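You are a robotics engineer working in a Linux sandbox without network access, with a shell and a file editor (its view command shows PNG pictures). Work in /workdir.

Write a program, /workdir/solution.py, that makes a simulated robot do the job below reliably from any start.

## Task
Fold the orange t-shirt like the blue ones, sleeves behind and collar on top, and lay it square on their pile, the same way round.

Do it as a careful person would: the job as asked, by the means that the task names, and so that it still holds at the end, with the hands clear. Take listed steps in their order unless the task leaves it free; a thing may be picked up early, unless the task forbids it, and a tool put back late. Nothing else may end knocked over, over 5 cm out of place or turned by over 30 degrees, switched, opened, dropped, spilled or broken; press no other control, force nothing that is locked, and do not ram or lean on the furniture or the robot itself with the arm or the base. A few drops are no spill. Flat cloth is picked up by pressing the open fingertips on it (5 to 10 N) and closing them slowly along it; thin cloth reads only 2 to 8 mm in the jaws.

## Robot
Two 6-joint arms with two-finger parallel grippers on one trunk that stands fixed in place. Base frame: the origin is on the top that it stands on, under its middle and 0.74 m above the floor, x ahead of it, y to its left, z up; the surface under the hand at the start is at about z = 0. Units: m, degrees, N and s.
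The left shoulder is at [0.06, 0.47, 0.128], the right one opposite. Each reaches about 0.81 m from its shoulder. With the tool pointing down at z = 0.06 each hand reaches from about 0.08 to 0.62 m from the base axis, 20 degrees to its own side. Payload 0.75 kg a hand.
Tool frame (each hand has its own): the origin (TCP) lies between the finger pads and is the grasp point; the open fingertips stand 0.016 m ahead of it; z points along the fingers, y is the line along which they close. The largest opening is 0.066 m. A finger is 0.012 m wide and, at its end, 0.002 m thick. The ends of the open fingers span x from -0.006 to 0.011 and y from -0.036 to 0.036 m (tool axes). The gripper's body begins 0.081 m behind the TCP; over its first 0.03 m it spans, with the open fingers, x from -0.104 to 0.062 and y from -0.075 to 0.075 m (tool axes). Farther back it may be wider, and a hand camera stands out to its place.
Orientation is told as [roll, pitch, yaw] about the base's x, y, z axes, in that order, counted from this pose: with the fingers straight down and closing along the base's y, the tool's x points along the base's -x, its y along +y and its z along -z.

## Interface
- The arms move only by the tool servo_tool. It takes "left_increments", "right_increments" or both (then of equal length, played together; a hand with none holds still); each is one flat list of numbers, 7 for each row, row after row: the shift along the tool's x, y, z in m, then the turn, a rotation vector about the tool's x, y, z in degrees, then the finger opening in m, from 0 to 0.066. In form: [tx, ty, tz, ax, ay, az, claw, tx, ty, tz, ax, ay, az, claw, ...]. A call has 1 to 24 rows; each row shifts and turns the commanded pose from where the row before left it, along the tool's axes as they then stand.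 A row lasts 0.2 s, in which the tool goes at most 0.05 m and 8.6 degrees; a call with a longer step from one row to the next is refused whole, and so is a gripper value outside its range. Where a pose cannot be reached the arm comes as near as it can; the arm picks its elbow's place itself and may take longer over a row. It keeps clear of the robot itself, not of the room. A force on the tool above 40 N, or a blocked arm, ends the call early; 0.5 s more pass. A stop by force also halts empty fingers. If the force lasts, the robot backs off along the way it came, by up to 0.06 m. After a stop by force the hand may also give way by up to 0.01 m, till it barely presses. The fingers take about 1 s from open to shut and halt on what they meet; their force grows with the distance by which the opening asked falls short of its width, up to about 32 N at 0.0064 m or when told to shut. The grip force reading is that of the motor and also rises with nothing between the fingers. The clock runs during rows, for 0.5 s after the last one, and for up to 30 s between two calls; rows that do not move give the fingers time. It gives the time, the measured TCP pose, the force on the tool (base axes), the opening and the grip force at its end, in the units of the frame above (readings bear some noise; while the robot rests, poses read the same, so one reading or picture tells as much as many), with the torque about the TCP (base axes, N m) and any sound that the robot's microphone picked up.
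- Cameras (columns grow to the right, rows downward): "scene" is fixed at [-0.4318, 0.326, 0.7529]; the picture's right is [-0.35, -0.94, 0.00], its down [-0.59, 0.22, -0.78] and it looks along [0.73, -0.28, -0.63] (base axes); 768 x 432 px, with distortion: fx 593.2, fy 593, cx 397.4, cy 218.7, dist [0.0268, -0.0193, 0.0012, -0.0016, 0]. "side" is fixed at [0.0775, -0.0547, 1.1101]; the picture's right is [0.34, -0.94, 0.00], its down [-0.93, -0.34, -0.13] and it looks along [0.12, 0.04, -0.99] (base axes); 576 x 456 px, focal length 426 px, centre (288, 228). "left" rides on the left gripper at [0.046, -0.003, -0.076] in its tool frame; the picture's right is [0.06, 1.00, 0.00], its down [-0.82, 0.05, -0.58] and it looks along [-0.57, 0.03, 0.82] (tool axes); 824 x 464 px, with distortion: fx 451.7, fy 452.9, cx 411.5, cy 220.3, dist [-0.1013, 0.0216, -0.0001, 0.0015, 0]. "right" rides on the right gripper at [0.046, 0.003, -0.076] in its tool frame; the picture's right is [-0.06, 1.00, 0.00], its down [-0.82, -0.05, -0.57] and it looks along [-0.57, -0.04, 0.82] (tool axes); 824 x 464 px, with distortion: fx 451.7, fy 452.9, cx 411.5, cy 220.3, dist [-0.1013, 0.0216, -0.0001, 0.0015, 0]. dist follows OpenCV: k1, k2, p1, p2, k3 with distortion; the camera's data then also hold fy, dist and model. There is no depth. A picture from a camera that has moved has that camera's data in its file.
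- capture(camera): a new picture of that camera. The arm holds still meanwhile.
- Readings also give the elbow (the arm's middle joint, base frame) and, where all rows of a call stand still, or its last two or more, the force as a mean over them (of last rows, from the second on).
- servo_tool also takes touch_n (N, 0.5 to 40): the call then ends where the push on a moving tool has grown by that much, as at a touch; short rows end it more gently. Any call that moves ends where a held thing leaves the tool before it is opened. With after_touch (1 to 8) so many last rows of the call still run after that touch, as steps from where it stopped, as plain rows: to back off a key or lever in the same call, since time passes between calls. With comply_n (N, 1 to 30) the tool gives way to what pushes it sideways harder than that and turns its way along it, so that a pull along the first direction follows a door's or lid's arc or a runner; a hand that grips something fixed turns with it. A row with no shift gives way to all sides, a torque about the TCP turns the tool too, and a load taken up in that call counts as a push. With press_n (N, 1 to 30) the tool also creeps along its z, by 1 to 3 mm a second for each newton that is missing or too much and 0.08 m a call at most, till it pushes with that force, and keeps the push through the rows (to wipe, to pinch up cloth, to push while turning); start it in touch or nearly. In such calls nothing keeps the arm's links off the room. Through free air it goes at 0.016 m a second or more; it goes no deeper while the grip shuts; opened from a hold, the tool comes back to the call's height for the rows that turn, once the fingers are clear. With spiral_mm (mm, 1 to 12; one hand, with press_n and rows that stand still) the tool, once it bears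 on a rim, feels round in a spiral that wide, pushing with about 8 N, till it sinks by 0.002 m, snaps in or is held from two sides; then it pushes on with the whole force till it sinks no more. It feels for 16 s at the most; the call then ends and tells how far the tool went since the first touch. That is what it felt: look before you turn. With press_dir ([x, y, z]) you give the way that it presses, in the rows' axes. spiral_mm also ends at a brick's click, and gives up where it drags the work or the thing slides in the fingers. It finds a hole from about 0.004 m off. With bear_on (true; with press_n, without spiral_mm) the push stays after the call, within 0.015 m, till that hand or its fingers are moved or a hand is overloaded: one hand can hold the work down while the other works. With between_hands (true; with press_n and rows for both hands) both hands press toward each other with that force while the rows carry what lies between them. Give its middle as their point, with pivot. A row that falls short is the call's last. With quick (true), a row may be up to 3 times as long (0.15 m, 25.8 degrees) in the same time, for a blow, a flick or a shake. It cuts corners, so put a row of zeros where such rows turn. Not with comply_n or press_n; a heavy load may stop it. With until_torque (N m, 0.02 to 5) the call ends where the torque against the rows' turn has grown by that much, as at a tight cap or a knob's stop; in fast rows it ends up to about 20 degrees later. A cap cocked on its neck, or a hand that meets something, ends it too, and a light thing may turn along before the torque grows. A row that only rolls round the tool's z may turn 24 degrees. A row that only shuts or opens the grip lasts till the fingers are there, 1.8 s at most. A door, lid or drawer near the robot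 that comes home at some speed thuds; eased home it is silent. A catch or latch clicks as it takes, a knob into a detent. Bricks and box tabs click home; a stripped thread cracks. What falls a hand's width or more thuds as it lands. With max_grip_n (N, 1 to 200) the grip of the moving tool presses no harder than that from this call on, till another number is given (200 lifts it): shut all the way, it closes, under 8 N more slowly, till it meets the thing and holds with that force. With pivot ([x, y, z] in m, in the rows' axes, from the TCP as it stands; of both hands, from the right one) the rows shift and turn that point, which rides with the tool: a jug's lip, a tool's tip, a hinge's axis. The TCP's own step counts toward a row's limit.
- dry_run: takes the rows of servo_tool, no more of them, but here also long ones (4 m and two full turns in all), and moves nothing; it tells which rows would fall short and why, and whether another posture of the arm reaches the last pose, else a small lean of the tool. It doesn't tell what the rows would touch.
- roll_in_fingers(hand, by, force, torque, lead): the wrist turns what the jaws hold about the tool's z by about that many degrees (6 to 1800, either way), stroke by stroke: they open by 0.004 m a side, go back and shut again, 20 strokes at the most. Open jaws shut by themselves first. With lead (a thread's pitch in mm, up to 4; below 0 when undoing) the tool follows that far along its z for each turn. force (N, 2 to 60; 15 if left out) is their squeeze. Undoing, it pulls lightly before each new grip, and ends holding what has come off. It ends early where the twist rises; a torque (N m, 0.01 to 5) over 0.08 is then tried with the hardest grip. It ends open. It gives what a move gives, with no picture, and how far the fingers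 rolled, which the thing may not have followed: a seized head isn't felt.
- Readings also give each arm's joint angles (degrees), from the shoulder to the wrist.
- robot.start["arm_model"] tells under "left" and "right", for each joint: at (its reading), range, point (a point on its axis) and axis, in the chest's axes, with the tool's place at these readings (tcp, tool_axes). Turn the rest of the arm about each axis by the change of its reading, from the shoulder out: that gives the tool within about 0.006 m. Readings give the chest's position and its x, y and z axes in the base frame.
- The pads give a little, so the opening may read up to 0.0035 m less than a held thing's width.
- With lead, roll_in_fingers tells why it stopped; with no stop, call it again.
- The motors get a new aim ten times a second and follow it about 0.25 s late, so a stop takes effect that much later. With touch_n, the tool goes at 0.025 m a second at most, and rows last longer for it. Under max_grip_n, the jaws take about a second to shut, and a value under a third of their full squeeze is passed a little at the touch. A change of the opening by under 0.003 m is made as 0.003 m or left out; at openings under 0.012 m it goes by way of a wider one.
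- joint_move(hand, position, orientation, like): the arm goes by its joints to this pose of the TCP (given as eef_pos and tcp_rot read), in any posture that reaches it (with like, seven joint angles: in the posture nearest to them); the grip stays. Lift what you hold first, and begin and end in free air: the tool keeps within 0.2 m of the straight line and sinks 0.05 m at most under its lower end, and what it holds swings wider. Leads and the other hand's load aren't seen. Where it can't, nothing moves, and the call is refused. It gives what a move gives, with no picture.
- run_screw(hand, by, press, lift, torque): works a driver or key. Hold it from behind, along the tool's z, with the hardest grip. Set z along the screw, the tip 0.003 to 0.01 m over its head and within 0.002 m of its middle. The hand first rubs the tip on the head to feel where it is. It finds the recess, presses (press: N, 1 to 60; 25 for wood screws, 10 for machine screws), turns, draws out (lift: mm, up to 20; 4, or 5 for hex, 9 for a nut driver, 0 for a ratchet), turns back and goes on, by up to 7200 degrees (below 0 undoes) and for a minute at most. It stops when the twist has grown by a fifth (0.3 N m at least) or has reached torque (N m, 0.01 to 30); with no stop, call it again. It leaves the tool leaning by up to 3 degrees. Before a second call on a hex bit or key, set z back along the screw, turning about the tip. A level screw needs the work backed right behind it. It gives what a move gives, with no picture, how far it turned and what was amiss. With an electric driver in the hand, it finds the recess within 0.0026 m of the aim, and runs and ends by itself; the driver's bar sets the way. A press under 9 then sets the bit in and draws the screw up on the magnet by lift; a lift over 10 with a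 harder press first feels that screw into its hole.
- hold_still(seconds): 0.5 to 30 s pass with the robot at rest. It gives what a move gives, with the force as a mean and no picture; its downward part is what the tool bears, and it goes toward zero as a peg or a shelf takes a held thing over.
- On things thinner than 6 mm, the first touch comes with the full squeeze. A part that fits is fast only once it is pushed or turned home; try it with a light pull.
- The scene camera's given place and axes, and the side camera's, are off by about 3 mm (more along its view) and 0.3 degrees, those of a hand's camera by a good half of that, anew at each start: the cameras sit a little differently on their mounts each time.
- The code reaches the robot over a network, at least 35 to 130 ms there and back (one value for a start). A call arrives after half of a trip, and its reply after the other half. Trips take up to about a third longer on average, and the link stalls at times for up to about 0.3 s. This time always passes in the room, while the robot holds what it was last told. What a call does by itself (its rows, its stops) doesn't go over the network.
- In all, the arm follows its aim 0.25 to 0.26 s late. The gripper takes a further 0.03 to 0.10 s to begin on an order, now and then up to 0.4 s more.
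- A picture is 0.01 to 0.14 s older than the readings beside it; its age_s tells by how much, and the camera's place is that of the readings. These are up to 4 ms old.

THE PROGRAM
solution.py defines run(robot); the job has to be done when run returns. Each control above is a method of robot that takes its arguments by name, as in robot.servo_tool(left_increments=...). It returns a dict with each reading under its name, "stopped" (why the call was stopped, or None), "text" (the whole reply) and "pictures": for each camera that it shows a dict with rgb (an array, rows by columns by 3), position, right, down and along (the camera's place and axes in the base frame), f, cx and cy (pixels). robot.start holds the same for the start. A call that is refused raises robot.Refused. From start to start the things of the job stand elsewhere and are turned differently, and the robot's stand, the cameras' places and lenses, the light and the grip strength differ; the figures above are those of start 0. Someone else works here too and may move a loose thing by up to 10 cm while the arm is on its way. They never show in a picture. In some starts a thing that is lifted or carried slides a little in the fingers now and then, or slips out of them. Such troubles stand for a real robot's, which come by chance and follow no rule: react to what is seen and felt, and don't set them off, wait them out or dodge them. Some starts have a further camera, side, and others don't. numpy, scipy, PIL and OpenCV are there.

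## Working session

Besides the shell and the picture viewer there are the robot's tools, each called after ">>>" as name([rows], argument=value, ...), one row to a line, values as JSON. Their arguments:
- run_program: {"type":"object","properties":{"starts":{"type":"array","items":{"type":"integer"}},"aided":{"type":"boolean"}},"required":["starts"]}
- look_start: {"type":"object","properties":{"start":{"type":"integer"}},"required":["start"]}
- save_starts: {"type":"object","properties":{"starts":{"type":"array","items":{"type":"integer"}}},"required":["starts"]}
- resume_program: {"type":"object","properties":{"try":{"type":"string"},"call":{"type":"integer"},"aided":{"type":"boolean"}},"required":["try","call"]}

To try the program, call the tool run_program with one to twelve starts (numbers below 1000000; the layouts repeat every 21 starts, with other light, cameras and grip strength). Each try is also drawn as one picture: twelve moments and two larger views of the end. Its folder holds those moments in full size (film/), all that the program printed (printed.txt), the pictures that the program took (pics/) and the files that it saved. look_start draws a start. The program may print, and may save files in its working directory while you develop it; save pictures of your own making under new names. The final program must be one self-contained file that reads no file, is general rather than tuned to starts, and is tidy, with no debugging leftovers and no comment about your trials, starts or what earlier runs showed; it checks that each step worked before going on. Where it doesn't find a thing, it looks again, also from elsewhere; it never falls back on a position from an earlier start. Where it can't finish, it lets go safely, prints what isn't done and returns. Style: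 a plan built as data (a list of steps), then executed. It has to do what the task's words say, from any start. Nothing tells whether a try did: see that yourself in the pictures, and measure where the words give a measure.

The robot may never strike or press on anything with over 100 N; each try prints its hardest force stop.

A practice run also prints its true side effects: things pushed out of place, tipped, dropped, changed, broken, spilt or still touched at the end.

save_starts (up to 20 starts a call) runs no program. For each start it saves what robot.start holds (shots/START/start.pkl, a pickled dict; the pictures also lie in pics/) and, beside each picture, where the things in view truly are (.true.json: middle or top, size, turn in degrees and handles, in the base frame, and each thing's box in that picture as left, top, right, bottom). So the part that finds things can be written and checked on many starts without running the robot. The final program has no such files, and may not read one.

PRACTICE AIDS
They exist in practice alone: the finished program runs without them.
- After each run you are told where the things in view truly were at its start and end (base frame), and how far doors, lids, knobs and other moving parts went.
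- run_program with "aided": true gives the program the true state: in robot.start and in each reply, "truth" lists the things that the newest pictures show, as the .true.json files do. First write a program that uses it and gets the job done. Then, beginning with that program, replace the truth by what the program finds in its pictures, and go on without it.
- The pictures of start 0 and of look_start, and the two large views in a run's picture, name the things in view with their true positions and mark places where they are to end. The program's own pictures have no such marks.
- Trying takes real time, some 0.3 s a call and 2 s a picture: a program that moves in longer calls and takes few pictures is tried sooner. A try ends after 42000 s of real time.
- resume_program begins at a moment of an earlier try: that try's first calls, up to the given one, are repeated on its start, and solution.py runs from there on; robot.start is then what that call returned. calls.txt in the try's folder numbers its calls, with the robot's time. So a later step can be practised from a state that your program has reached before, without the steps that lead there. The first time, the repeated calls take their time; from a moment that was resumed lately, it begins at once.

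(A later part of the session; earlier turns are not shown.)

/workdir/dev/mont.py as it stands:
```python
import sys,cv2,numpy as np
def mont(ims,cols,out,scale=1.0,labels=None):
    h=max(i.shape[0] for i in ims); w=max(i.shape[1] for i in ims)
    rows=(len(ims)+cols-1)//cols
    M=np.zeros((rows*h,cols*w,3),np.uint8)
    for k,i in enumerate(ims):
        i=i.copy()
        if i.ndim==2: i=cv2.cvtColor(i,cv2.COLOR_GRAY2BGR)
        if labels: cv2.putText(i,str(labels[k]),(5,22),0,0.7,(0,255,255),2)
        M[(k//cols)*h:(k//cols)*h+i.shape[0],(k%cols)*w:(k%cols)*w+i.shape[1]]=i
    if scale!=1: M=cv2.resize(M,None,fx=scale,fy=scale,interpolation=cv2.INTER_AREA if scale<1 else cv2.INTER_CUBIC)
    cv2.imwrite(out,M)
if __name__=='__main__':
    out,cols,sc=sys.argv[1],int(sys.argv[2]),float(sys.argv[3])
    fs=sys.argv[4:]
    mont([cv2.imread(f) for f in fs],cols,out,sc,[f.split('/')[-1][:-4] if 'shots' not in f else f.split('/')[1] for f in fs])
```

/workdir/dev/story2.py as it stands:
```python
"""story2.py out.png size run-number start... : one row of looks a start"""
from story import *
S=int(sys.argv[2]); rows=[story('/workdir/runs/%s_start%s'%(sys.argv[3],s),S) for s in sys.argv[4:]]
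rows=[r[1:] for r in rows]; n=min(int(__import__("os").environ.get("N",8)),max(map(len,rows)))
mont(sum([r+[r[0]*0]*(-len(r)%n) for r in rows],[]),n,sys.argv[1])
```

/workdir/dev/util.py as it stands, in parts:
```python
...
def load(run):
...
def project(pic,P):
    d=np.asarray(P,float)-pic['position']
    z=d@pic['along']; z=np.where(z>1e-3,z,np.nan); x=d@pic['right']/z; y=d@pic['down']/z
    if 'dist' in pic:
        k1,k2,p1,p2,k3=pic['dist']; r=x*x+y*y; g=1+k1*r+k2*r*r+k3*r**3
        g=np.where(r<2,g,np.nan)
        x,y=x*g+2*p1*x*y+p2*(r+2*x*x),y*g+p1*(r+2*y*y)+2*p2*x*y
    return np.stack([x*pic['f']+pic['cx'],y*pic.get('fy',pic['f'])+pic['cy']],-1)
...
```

View /workdir/view/a.png

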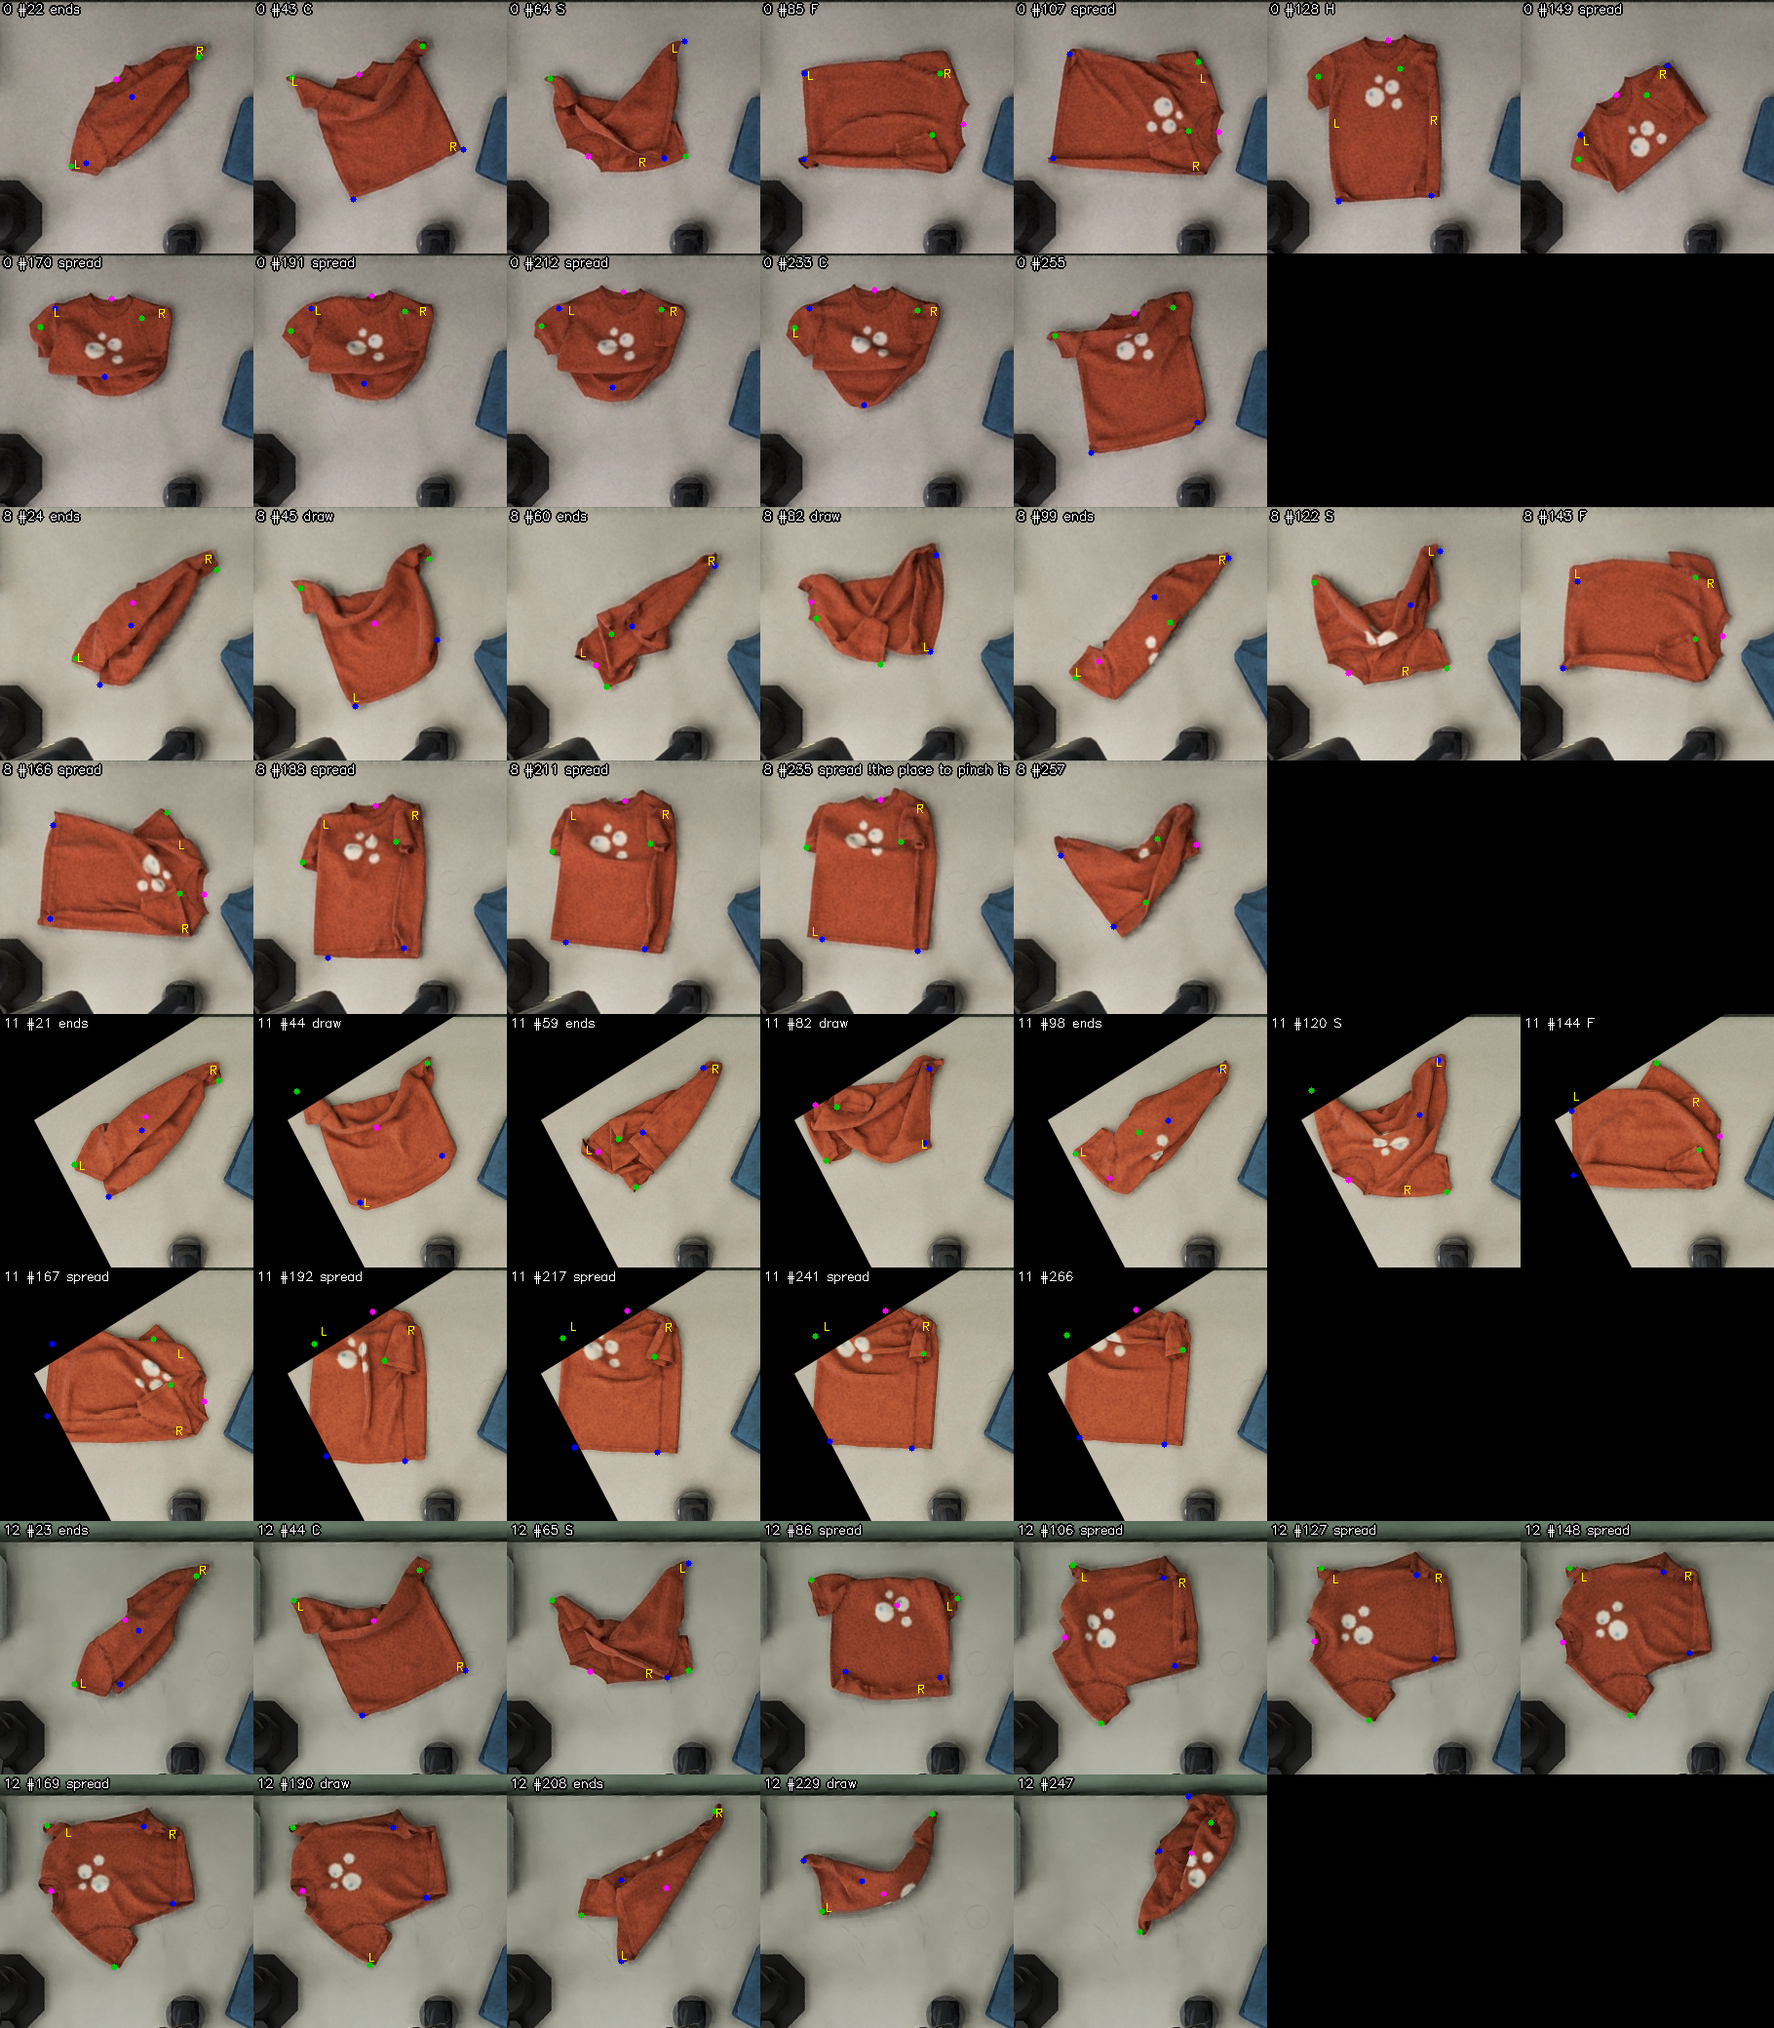

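```bash
cd /workdir/dev && N=7 python3 story2.py ../view/a.png 250 070 3 5 13 20; N=7 python3 story2.py ../view/c.png 250 070 9 10 123456 900001
```

```text
(no output)
```

View /workdir/view/a.png

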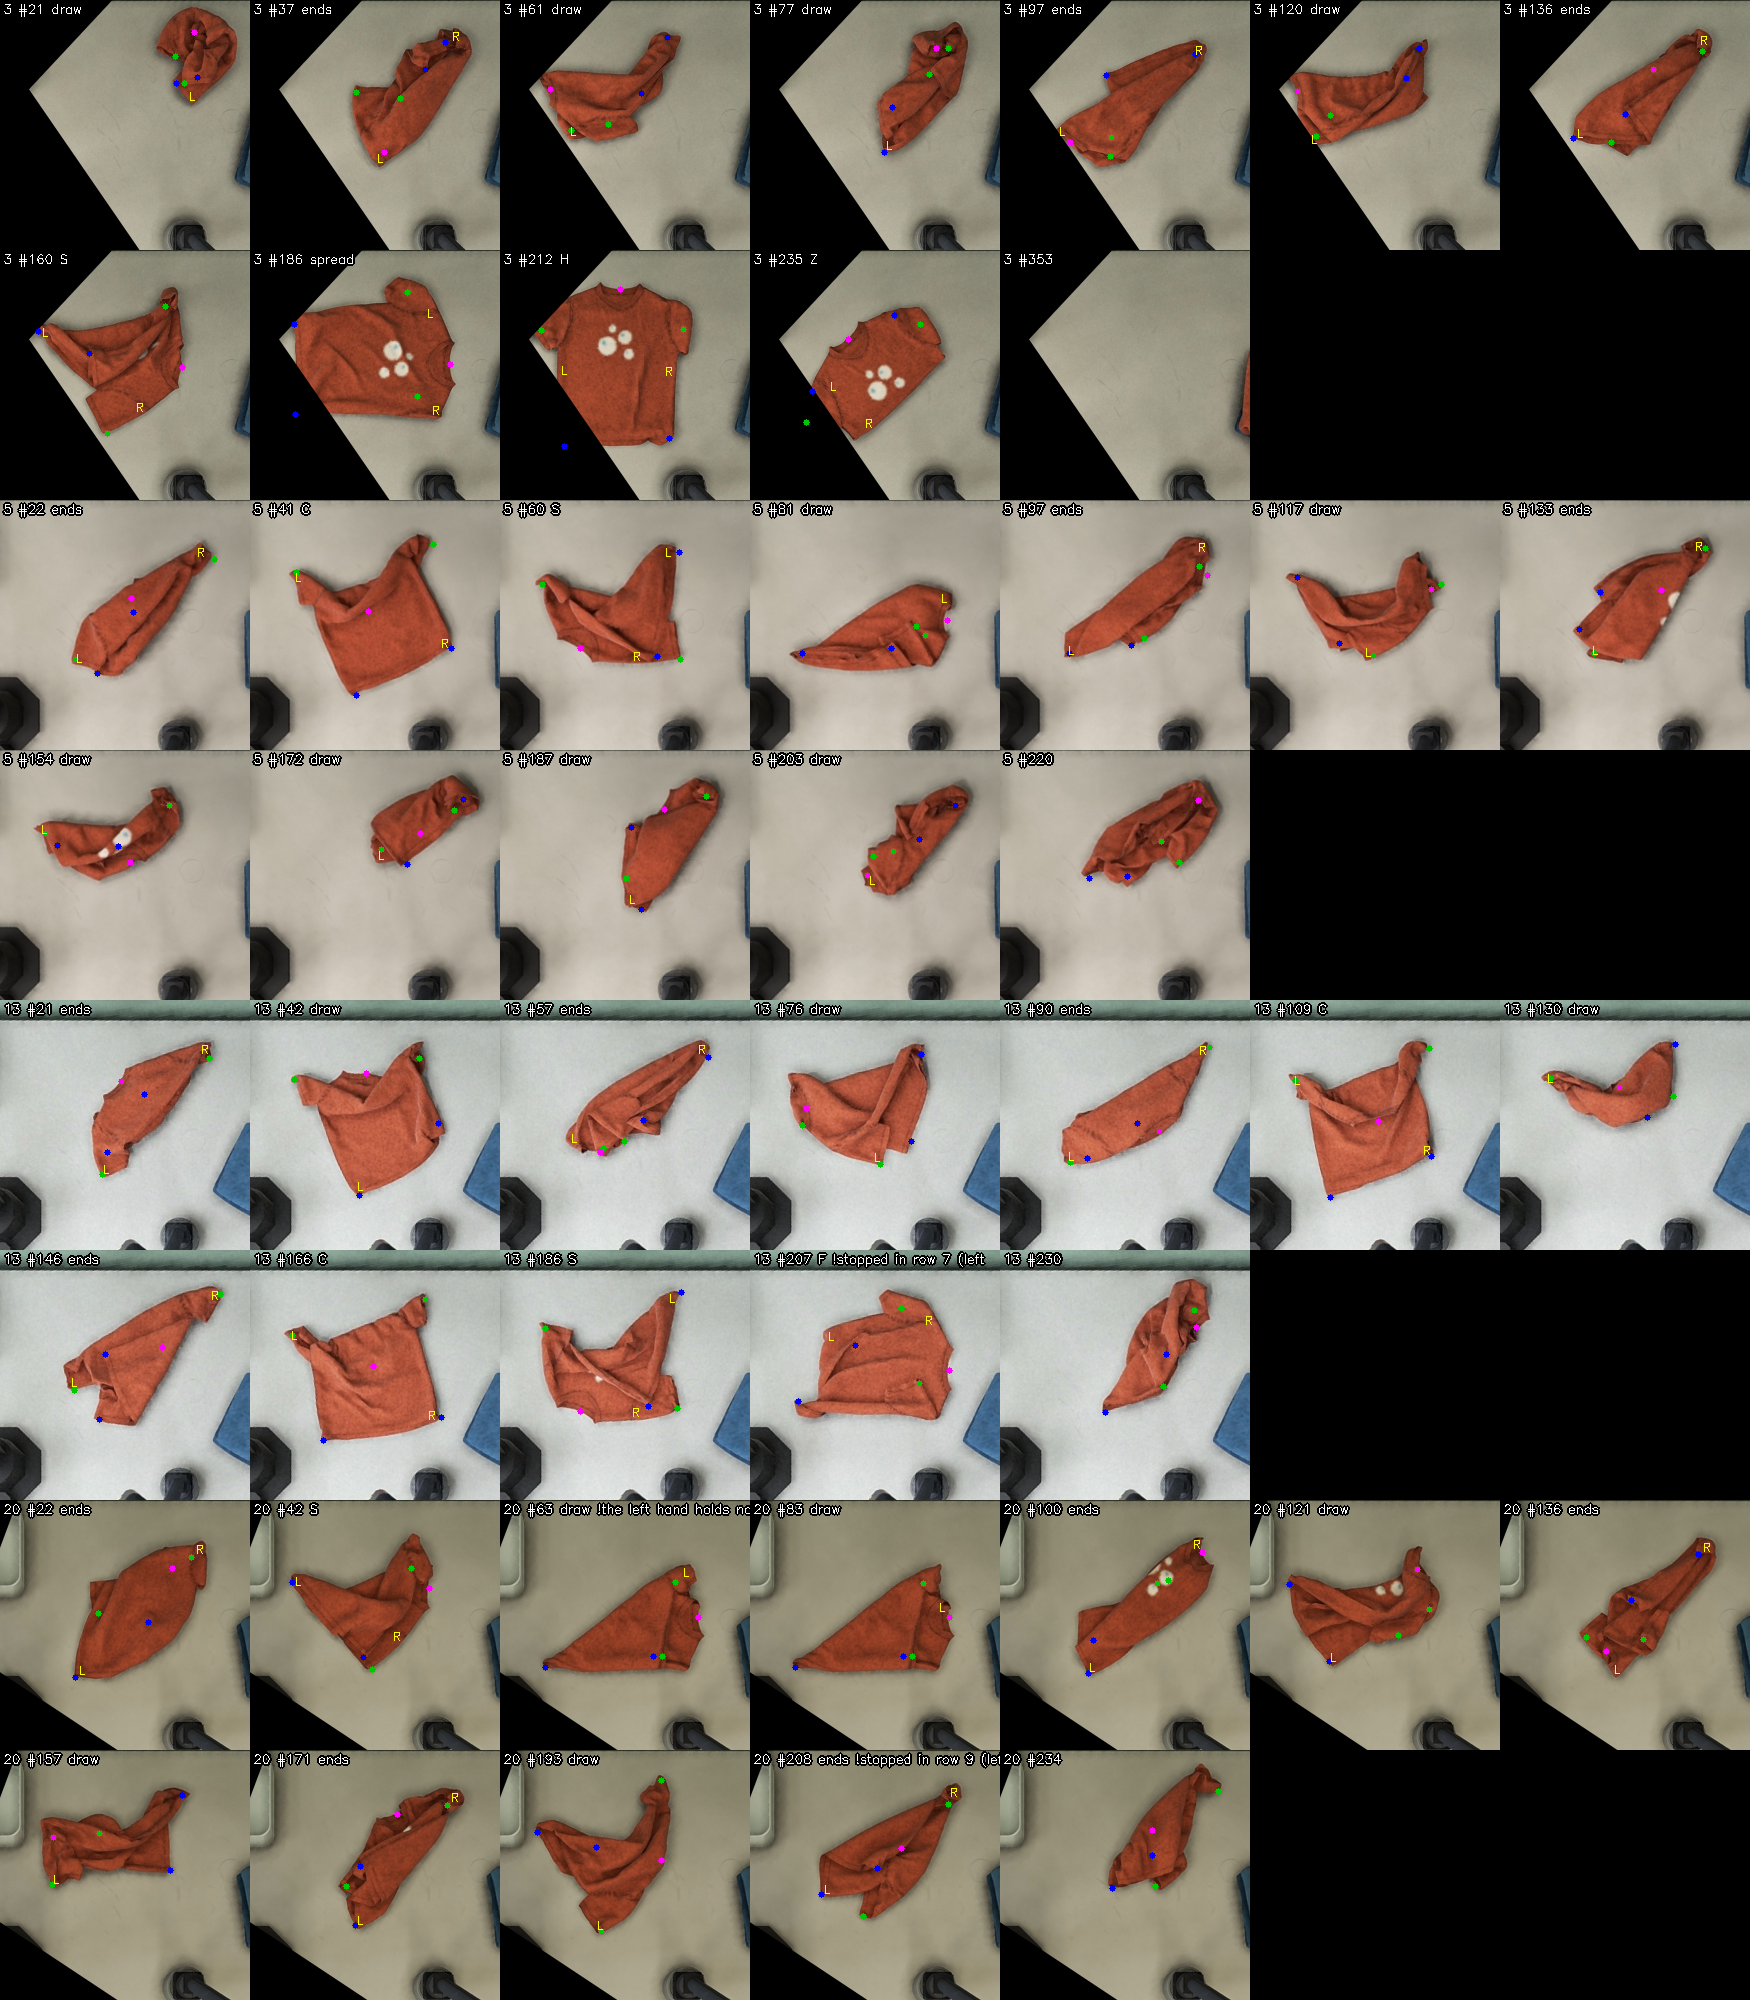

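View /workdir/view/c.png

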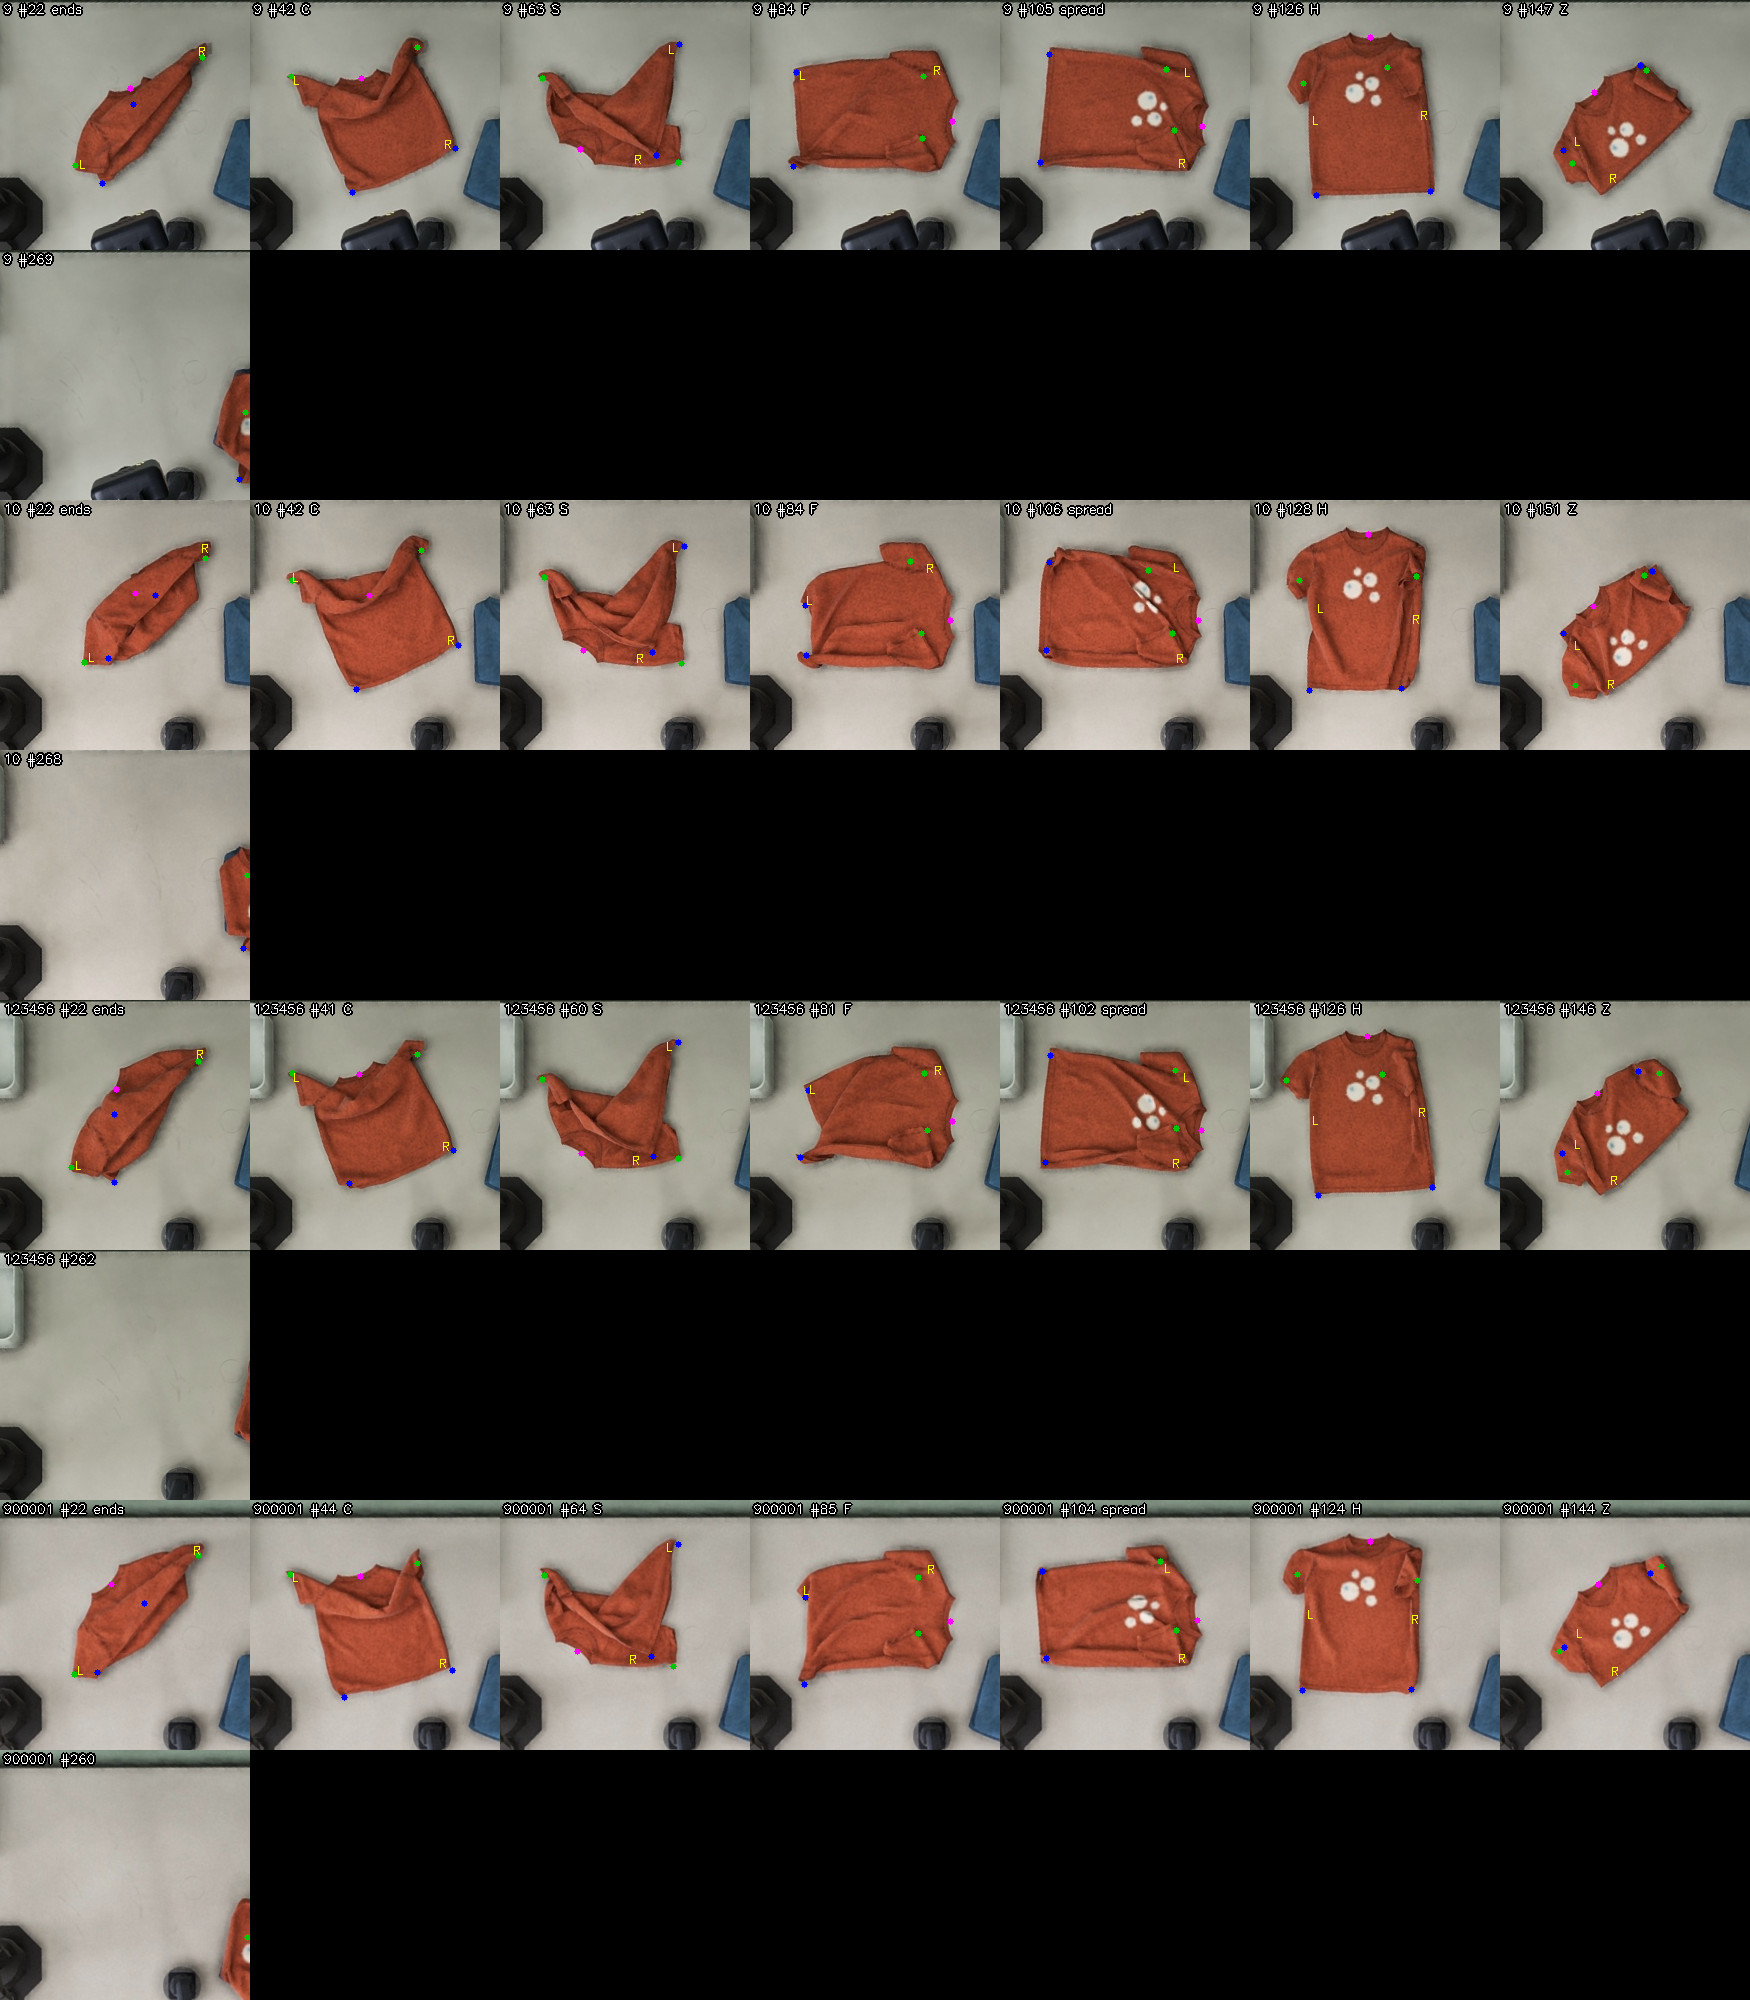

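```bash
cd /workdir/dev && cat pack.py | head -20; cat > lz.py <<'E'
"""lz.py tag cam size runs... : in-hand views of lays"""
from util import *
tag,cam,S=sys.argv[1],sys.argv[2],int(sys.argv[3]); import os
ims=[];labs=[]; cols=int(os.environ.get('N',7))
def topv(pic,o,ax,z=.055,r=.17,S=S):
    a=np.linspace(r,-r,S); P=o+ax*(a[:,None]+1j*a[None,:])
    uv=np.nan_to_num(project(pic,np.stack([P.real,P.imag,P.real*0+z],-1)),nan=-9).astype(np.float32)
    im=cv2.remap(pic['rgb'],uv[...,0],uv[...,1],cv2.INTER_CUBIC)[...,::-1].copy()
    px=lambda v:int(round((r-v)/(2*r)*(S-1))); cv2.rectangle(im,(px(.0945),px(.1145)),(px(-.0945),px(-.1145)),(0,255,255),1); return im
for r in sys.argv[4:]:
    last={}; k=0
    for n,name,kw,d in load('/workdir/runs/'+r):
        if name!='mark': last.update(d.get('pictures') or {}); continue
        if kw in tag.split(',') and (kw!='look' or 'package' in d.get('left_at',{})):
            o,ax=d['pile']
            if cam=='side': im=topv(last['side'],o,ax)
            else:
                p=last['scene']; c=project(p,[o.real,o.imag,.14]).astype(int); w=int(p['f']*.2/np.linalg.norm(np.array([o.real,o.imag,.1])-p['position']))
                big=cv2.copyMakeBorder(p['rgb'],300,300,300,300,0); im=cv2.resize(big[300+c[1]-w:300+c[1]+w,300+c[0]-w:300+c[0]+w,::-1],(S,S),interpolation=cv2.INTER_CUBIC)
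            ims.append(im); labs.append('%s %s %s'%(r.split('start')[1],d.get('name',n),('%.1f'%d['share']) if 'share' in d else '')); k+=1
    while k%cols: ims.append(ims[-1]*0); labs.append(''); k+=1
mont(ims,cols,'/workdir/view/b.png',1,labs)
E
python3 lz.py laid,look side 260 070_start3 070_start9 070_start10 070_start123456
```

```text
"""pack.py out.png run... : each halved state and the package it gave, in the true pile's frame"""
import sys,glob; sys.path.insert(0,'/workdir/dev')
from util import *
S=300
def om(rgb): f=rgb.astype(float); return (f[...,0]-f[...,1])/(f.sum(-1)+30)>.17
def crop(pic,P,w):
    u,v=project(pic,P).astype(int); rgb=pic['rgb']; y0=min(max(v-w,0),rgb.shape[0]-2*w); x0=min(max(u-w,0),rgb.shape[1]-2*w)
    return cv2.resize(rgb[y0:y0+2*w,x0:x0+2*w,::-1],(S,S),interpolation=cv2.INTER_CUBIC)
def top(pic,c,an,z,h,t=None):
    u=np.array([np.cos(np.radians(an)),np.sin(np.radians(an))]); v=np.array([-u[1],u[0]]); k=np.linspace(h,-h,S)
    P=np.array(c[:2])+k[:,None,None]*u+k[None,:,None]*v; uv=np.nan_to_num(project(pic,np.dstack([P,P[...,0]*0+z]))).astype(np.float32)
    rgb=cv2.remap(pic['rgb'],uv[...,0],uv[...,1],cv2.INTER_CUBIC); im=rgb[...,::-1].copy(); px=lambda t:int(round((h-t)/2/h*(S-1)))
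    if t:
        for p,col in zip(t['own_corners']+[t['neck']],[(255,0,0),(255,0,0),(0,200,0),(0,200,0),(255,0,255)]): q=np.array(p[:2])-c[:2]; cv2.circle(im,(px(q@v),px(q@u)),3,col,-1)
    return im,om(rgb),k,px,u,v
def pack(run,hang=True):
    last={}; out=[]; z=False; lab=run.split('start')[-1]; half=None
    for n,name,kw,d in load(run):
        if name!='mark': last.update(d.get('pictures') or {}); continue
        cam=last.get('side',last.get('scene'))
```

View /workdir/view/b.png

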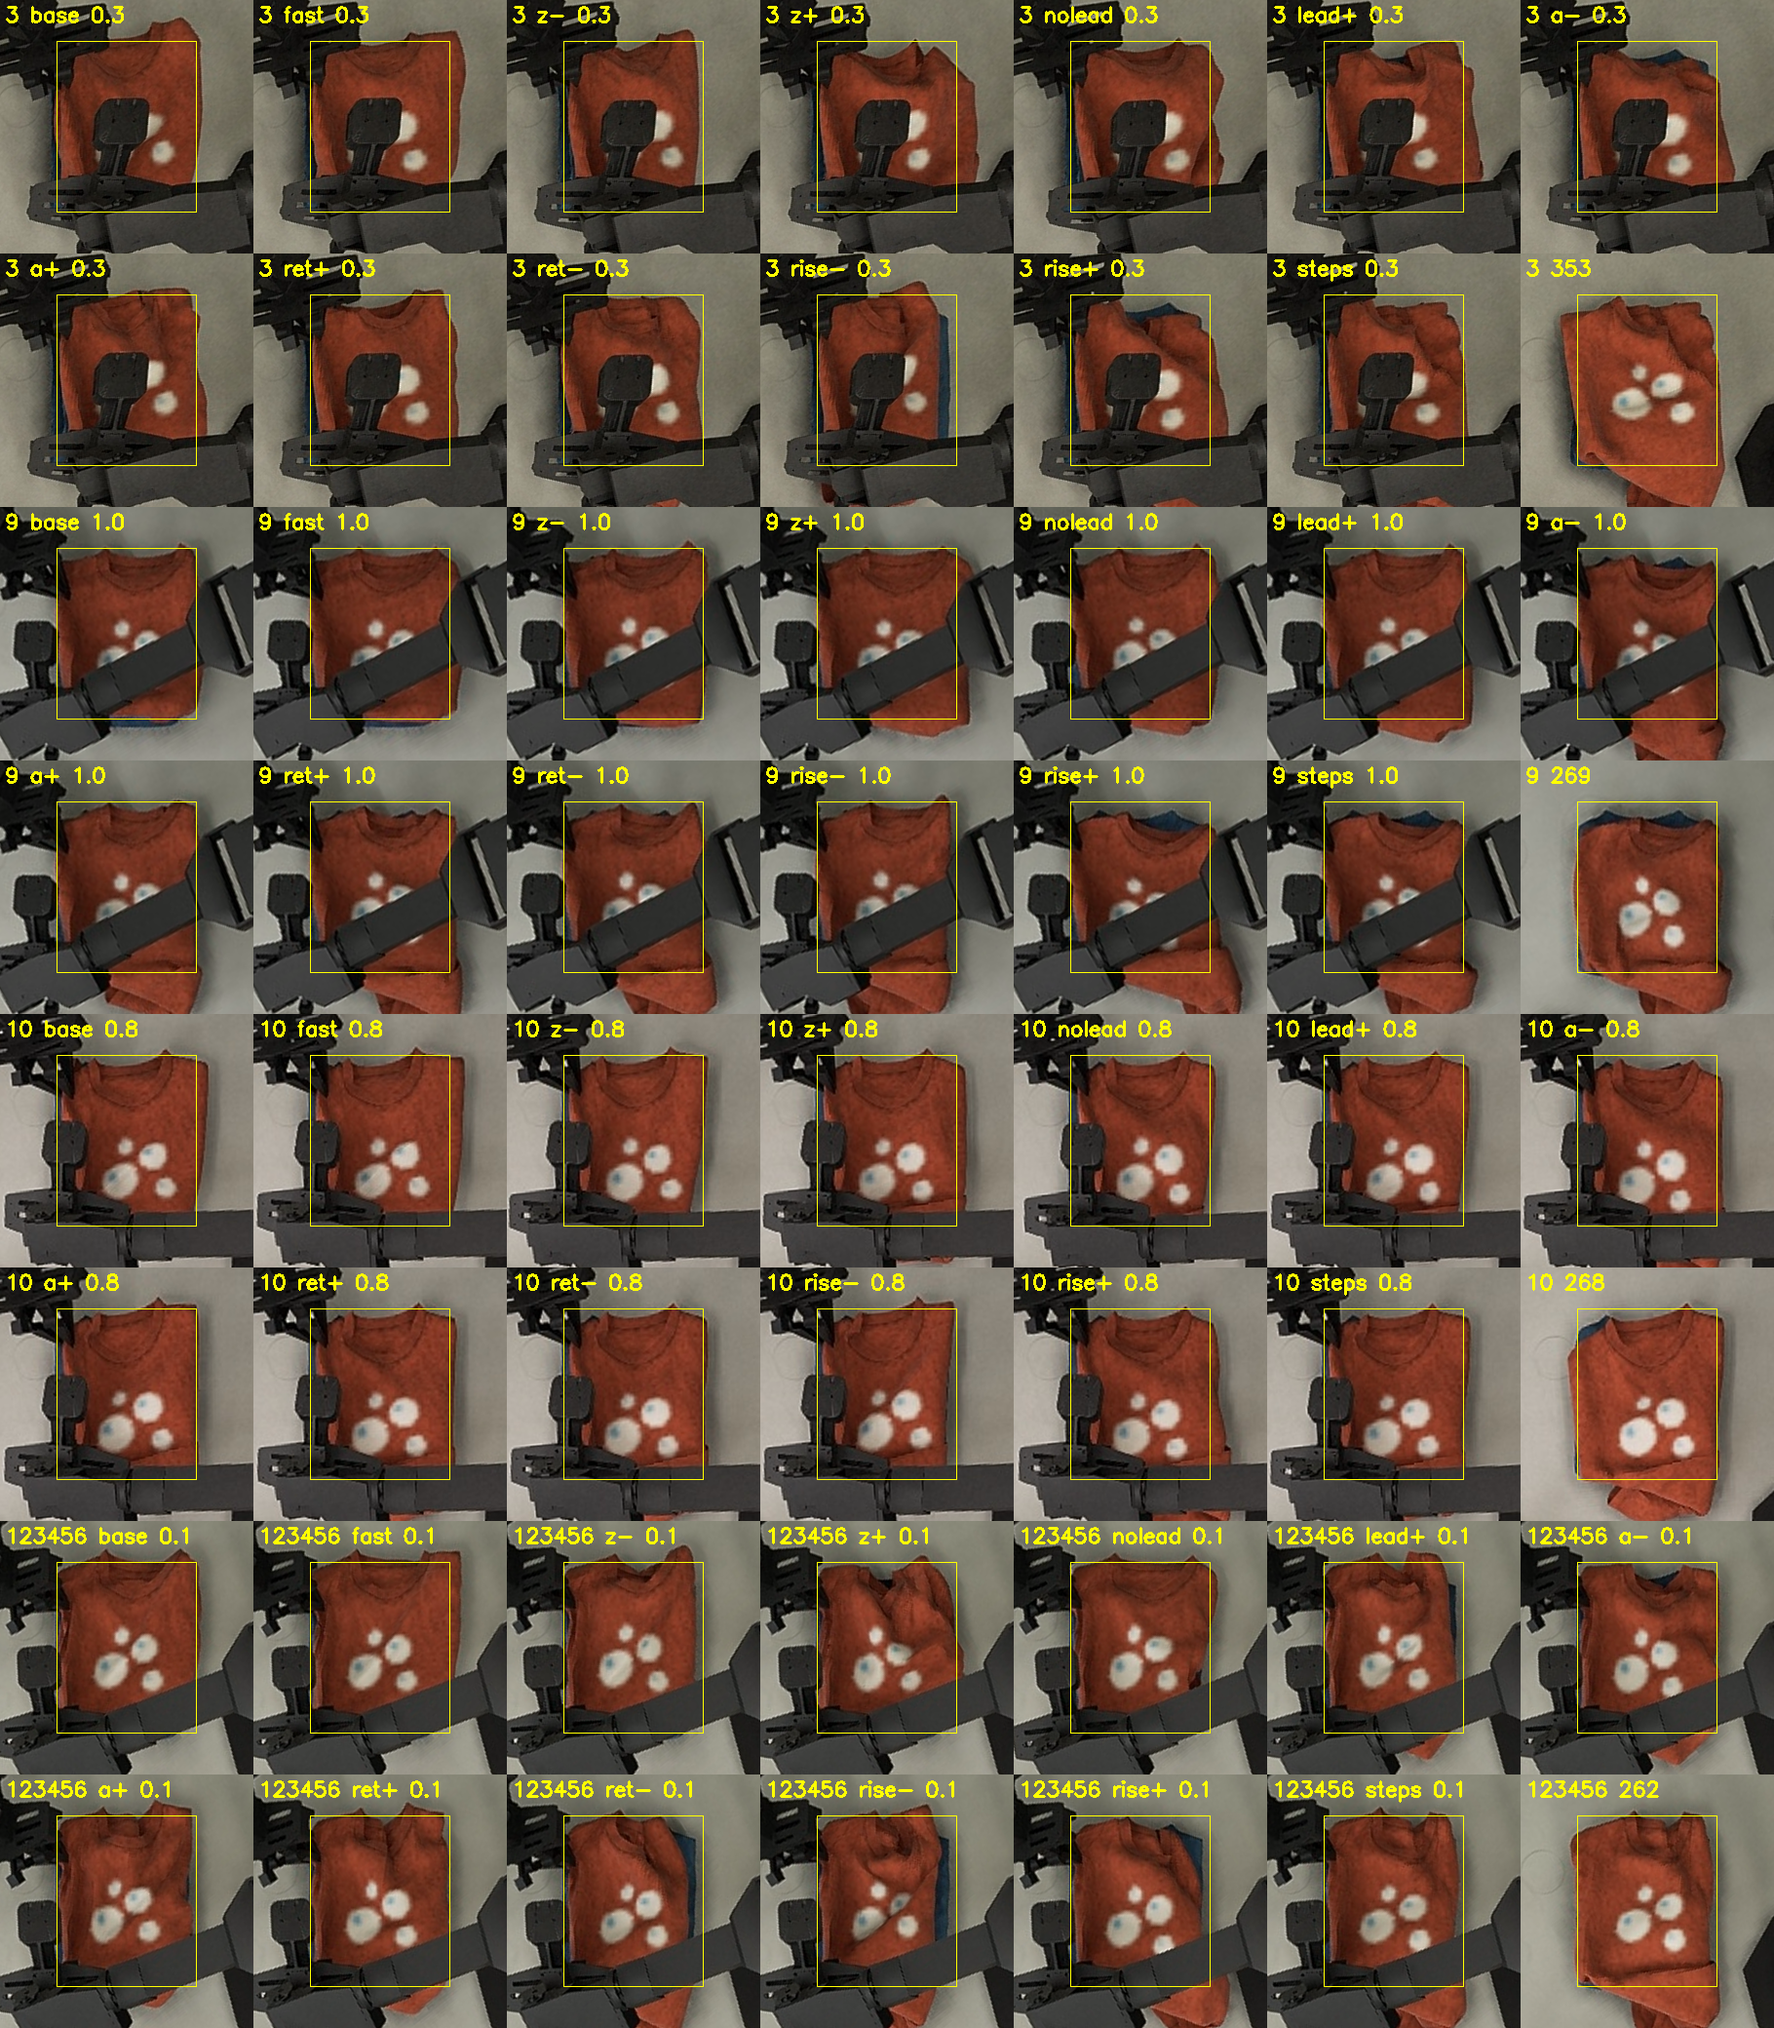

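```bash
cd /workdir/dev && cat > /tmp/v1.py <<'E'
import sys; sys.path.insert(0,'/workdir/dev')
from util import *
S=300
def topv(pic,o,ax,z=.055,r=.16):
    a=np.linspace(r,-r,S); P=o+ax*(a[:,None]+1j*a[None,:])
    uv=np.nan_to_num(project(pic,np.stack([P.real,P.imag,P.real*0+z],-1)),nan=-9).astype(np.float32)
    im=cv2.remap(pic['rgb'],uv[...,0],uv[...,1],cv2.INTER_CUBIC)[...,::-1].copy()
    px=lambda v:int(round((r-v)/(2*r)*(S-1))); cv2.rectangle(im,(px(.0945),px(.1145)),(px(-.0945),px(-.1145)),(0,255,255),1); return im
ims=[];labs=[]
for s in (3,123456,10,9,900001):
    last={};k=0
    for n,name,kw,d in load('/workdir/runs/070_start%d'%s):
        if name!='mark': last.update(d.get('pictures') or {}); continue
        if kw=='laid' and k<3:
            k+=1; o,ax=d['pile']
            for c in('side','scene'): ims.append(topv(last[c],o,ax)); labs.append('%d %s'%(s,d['name']))
mont(ims,6,'/workdir/view/b.png',1,labs)
E
python3 /tmp/v1.py
```

```text
(no output)
```

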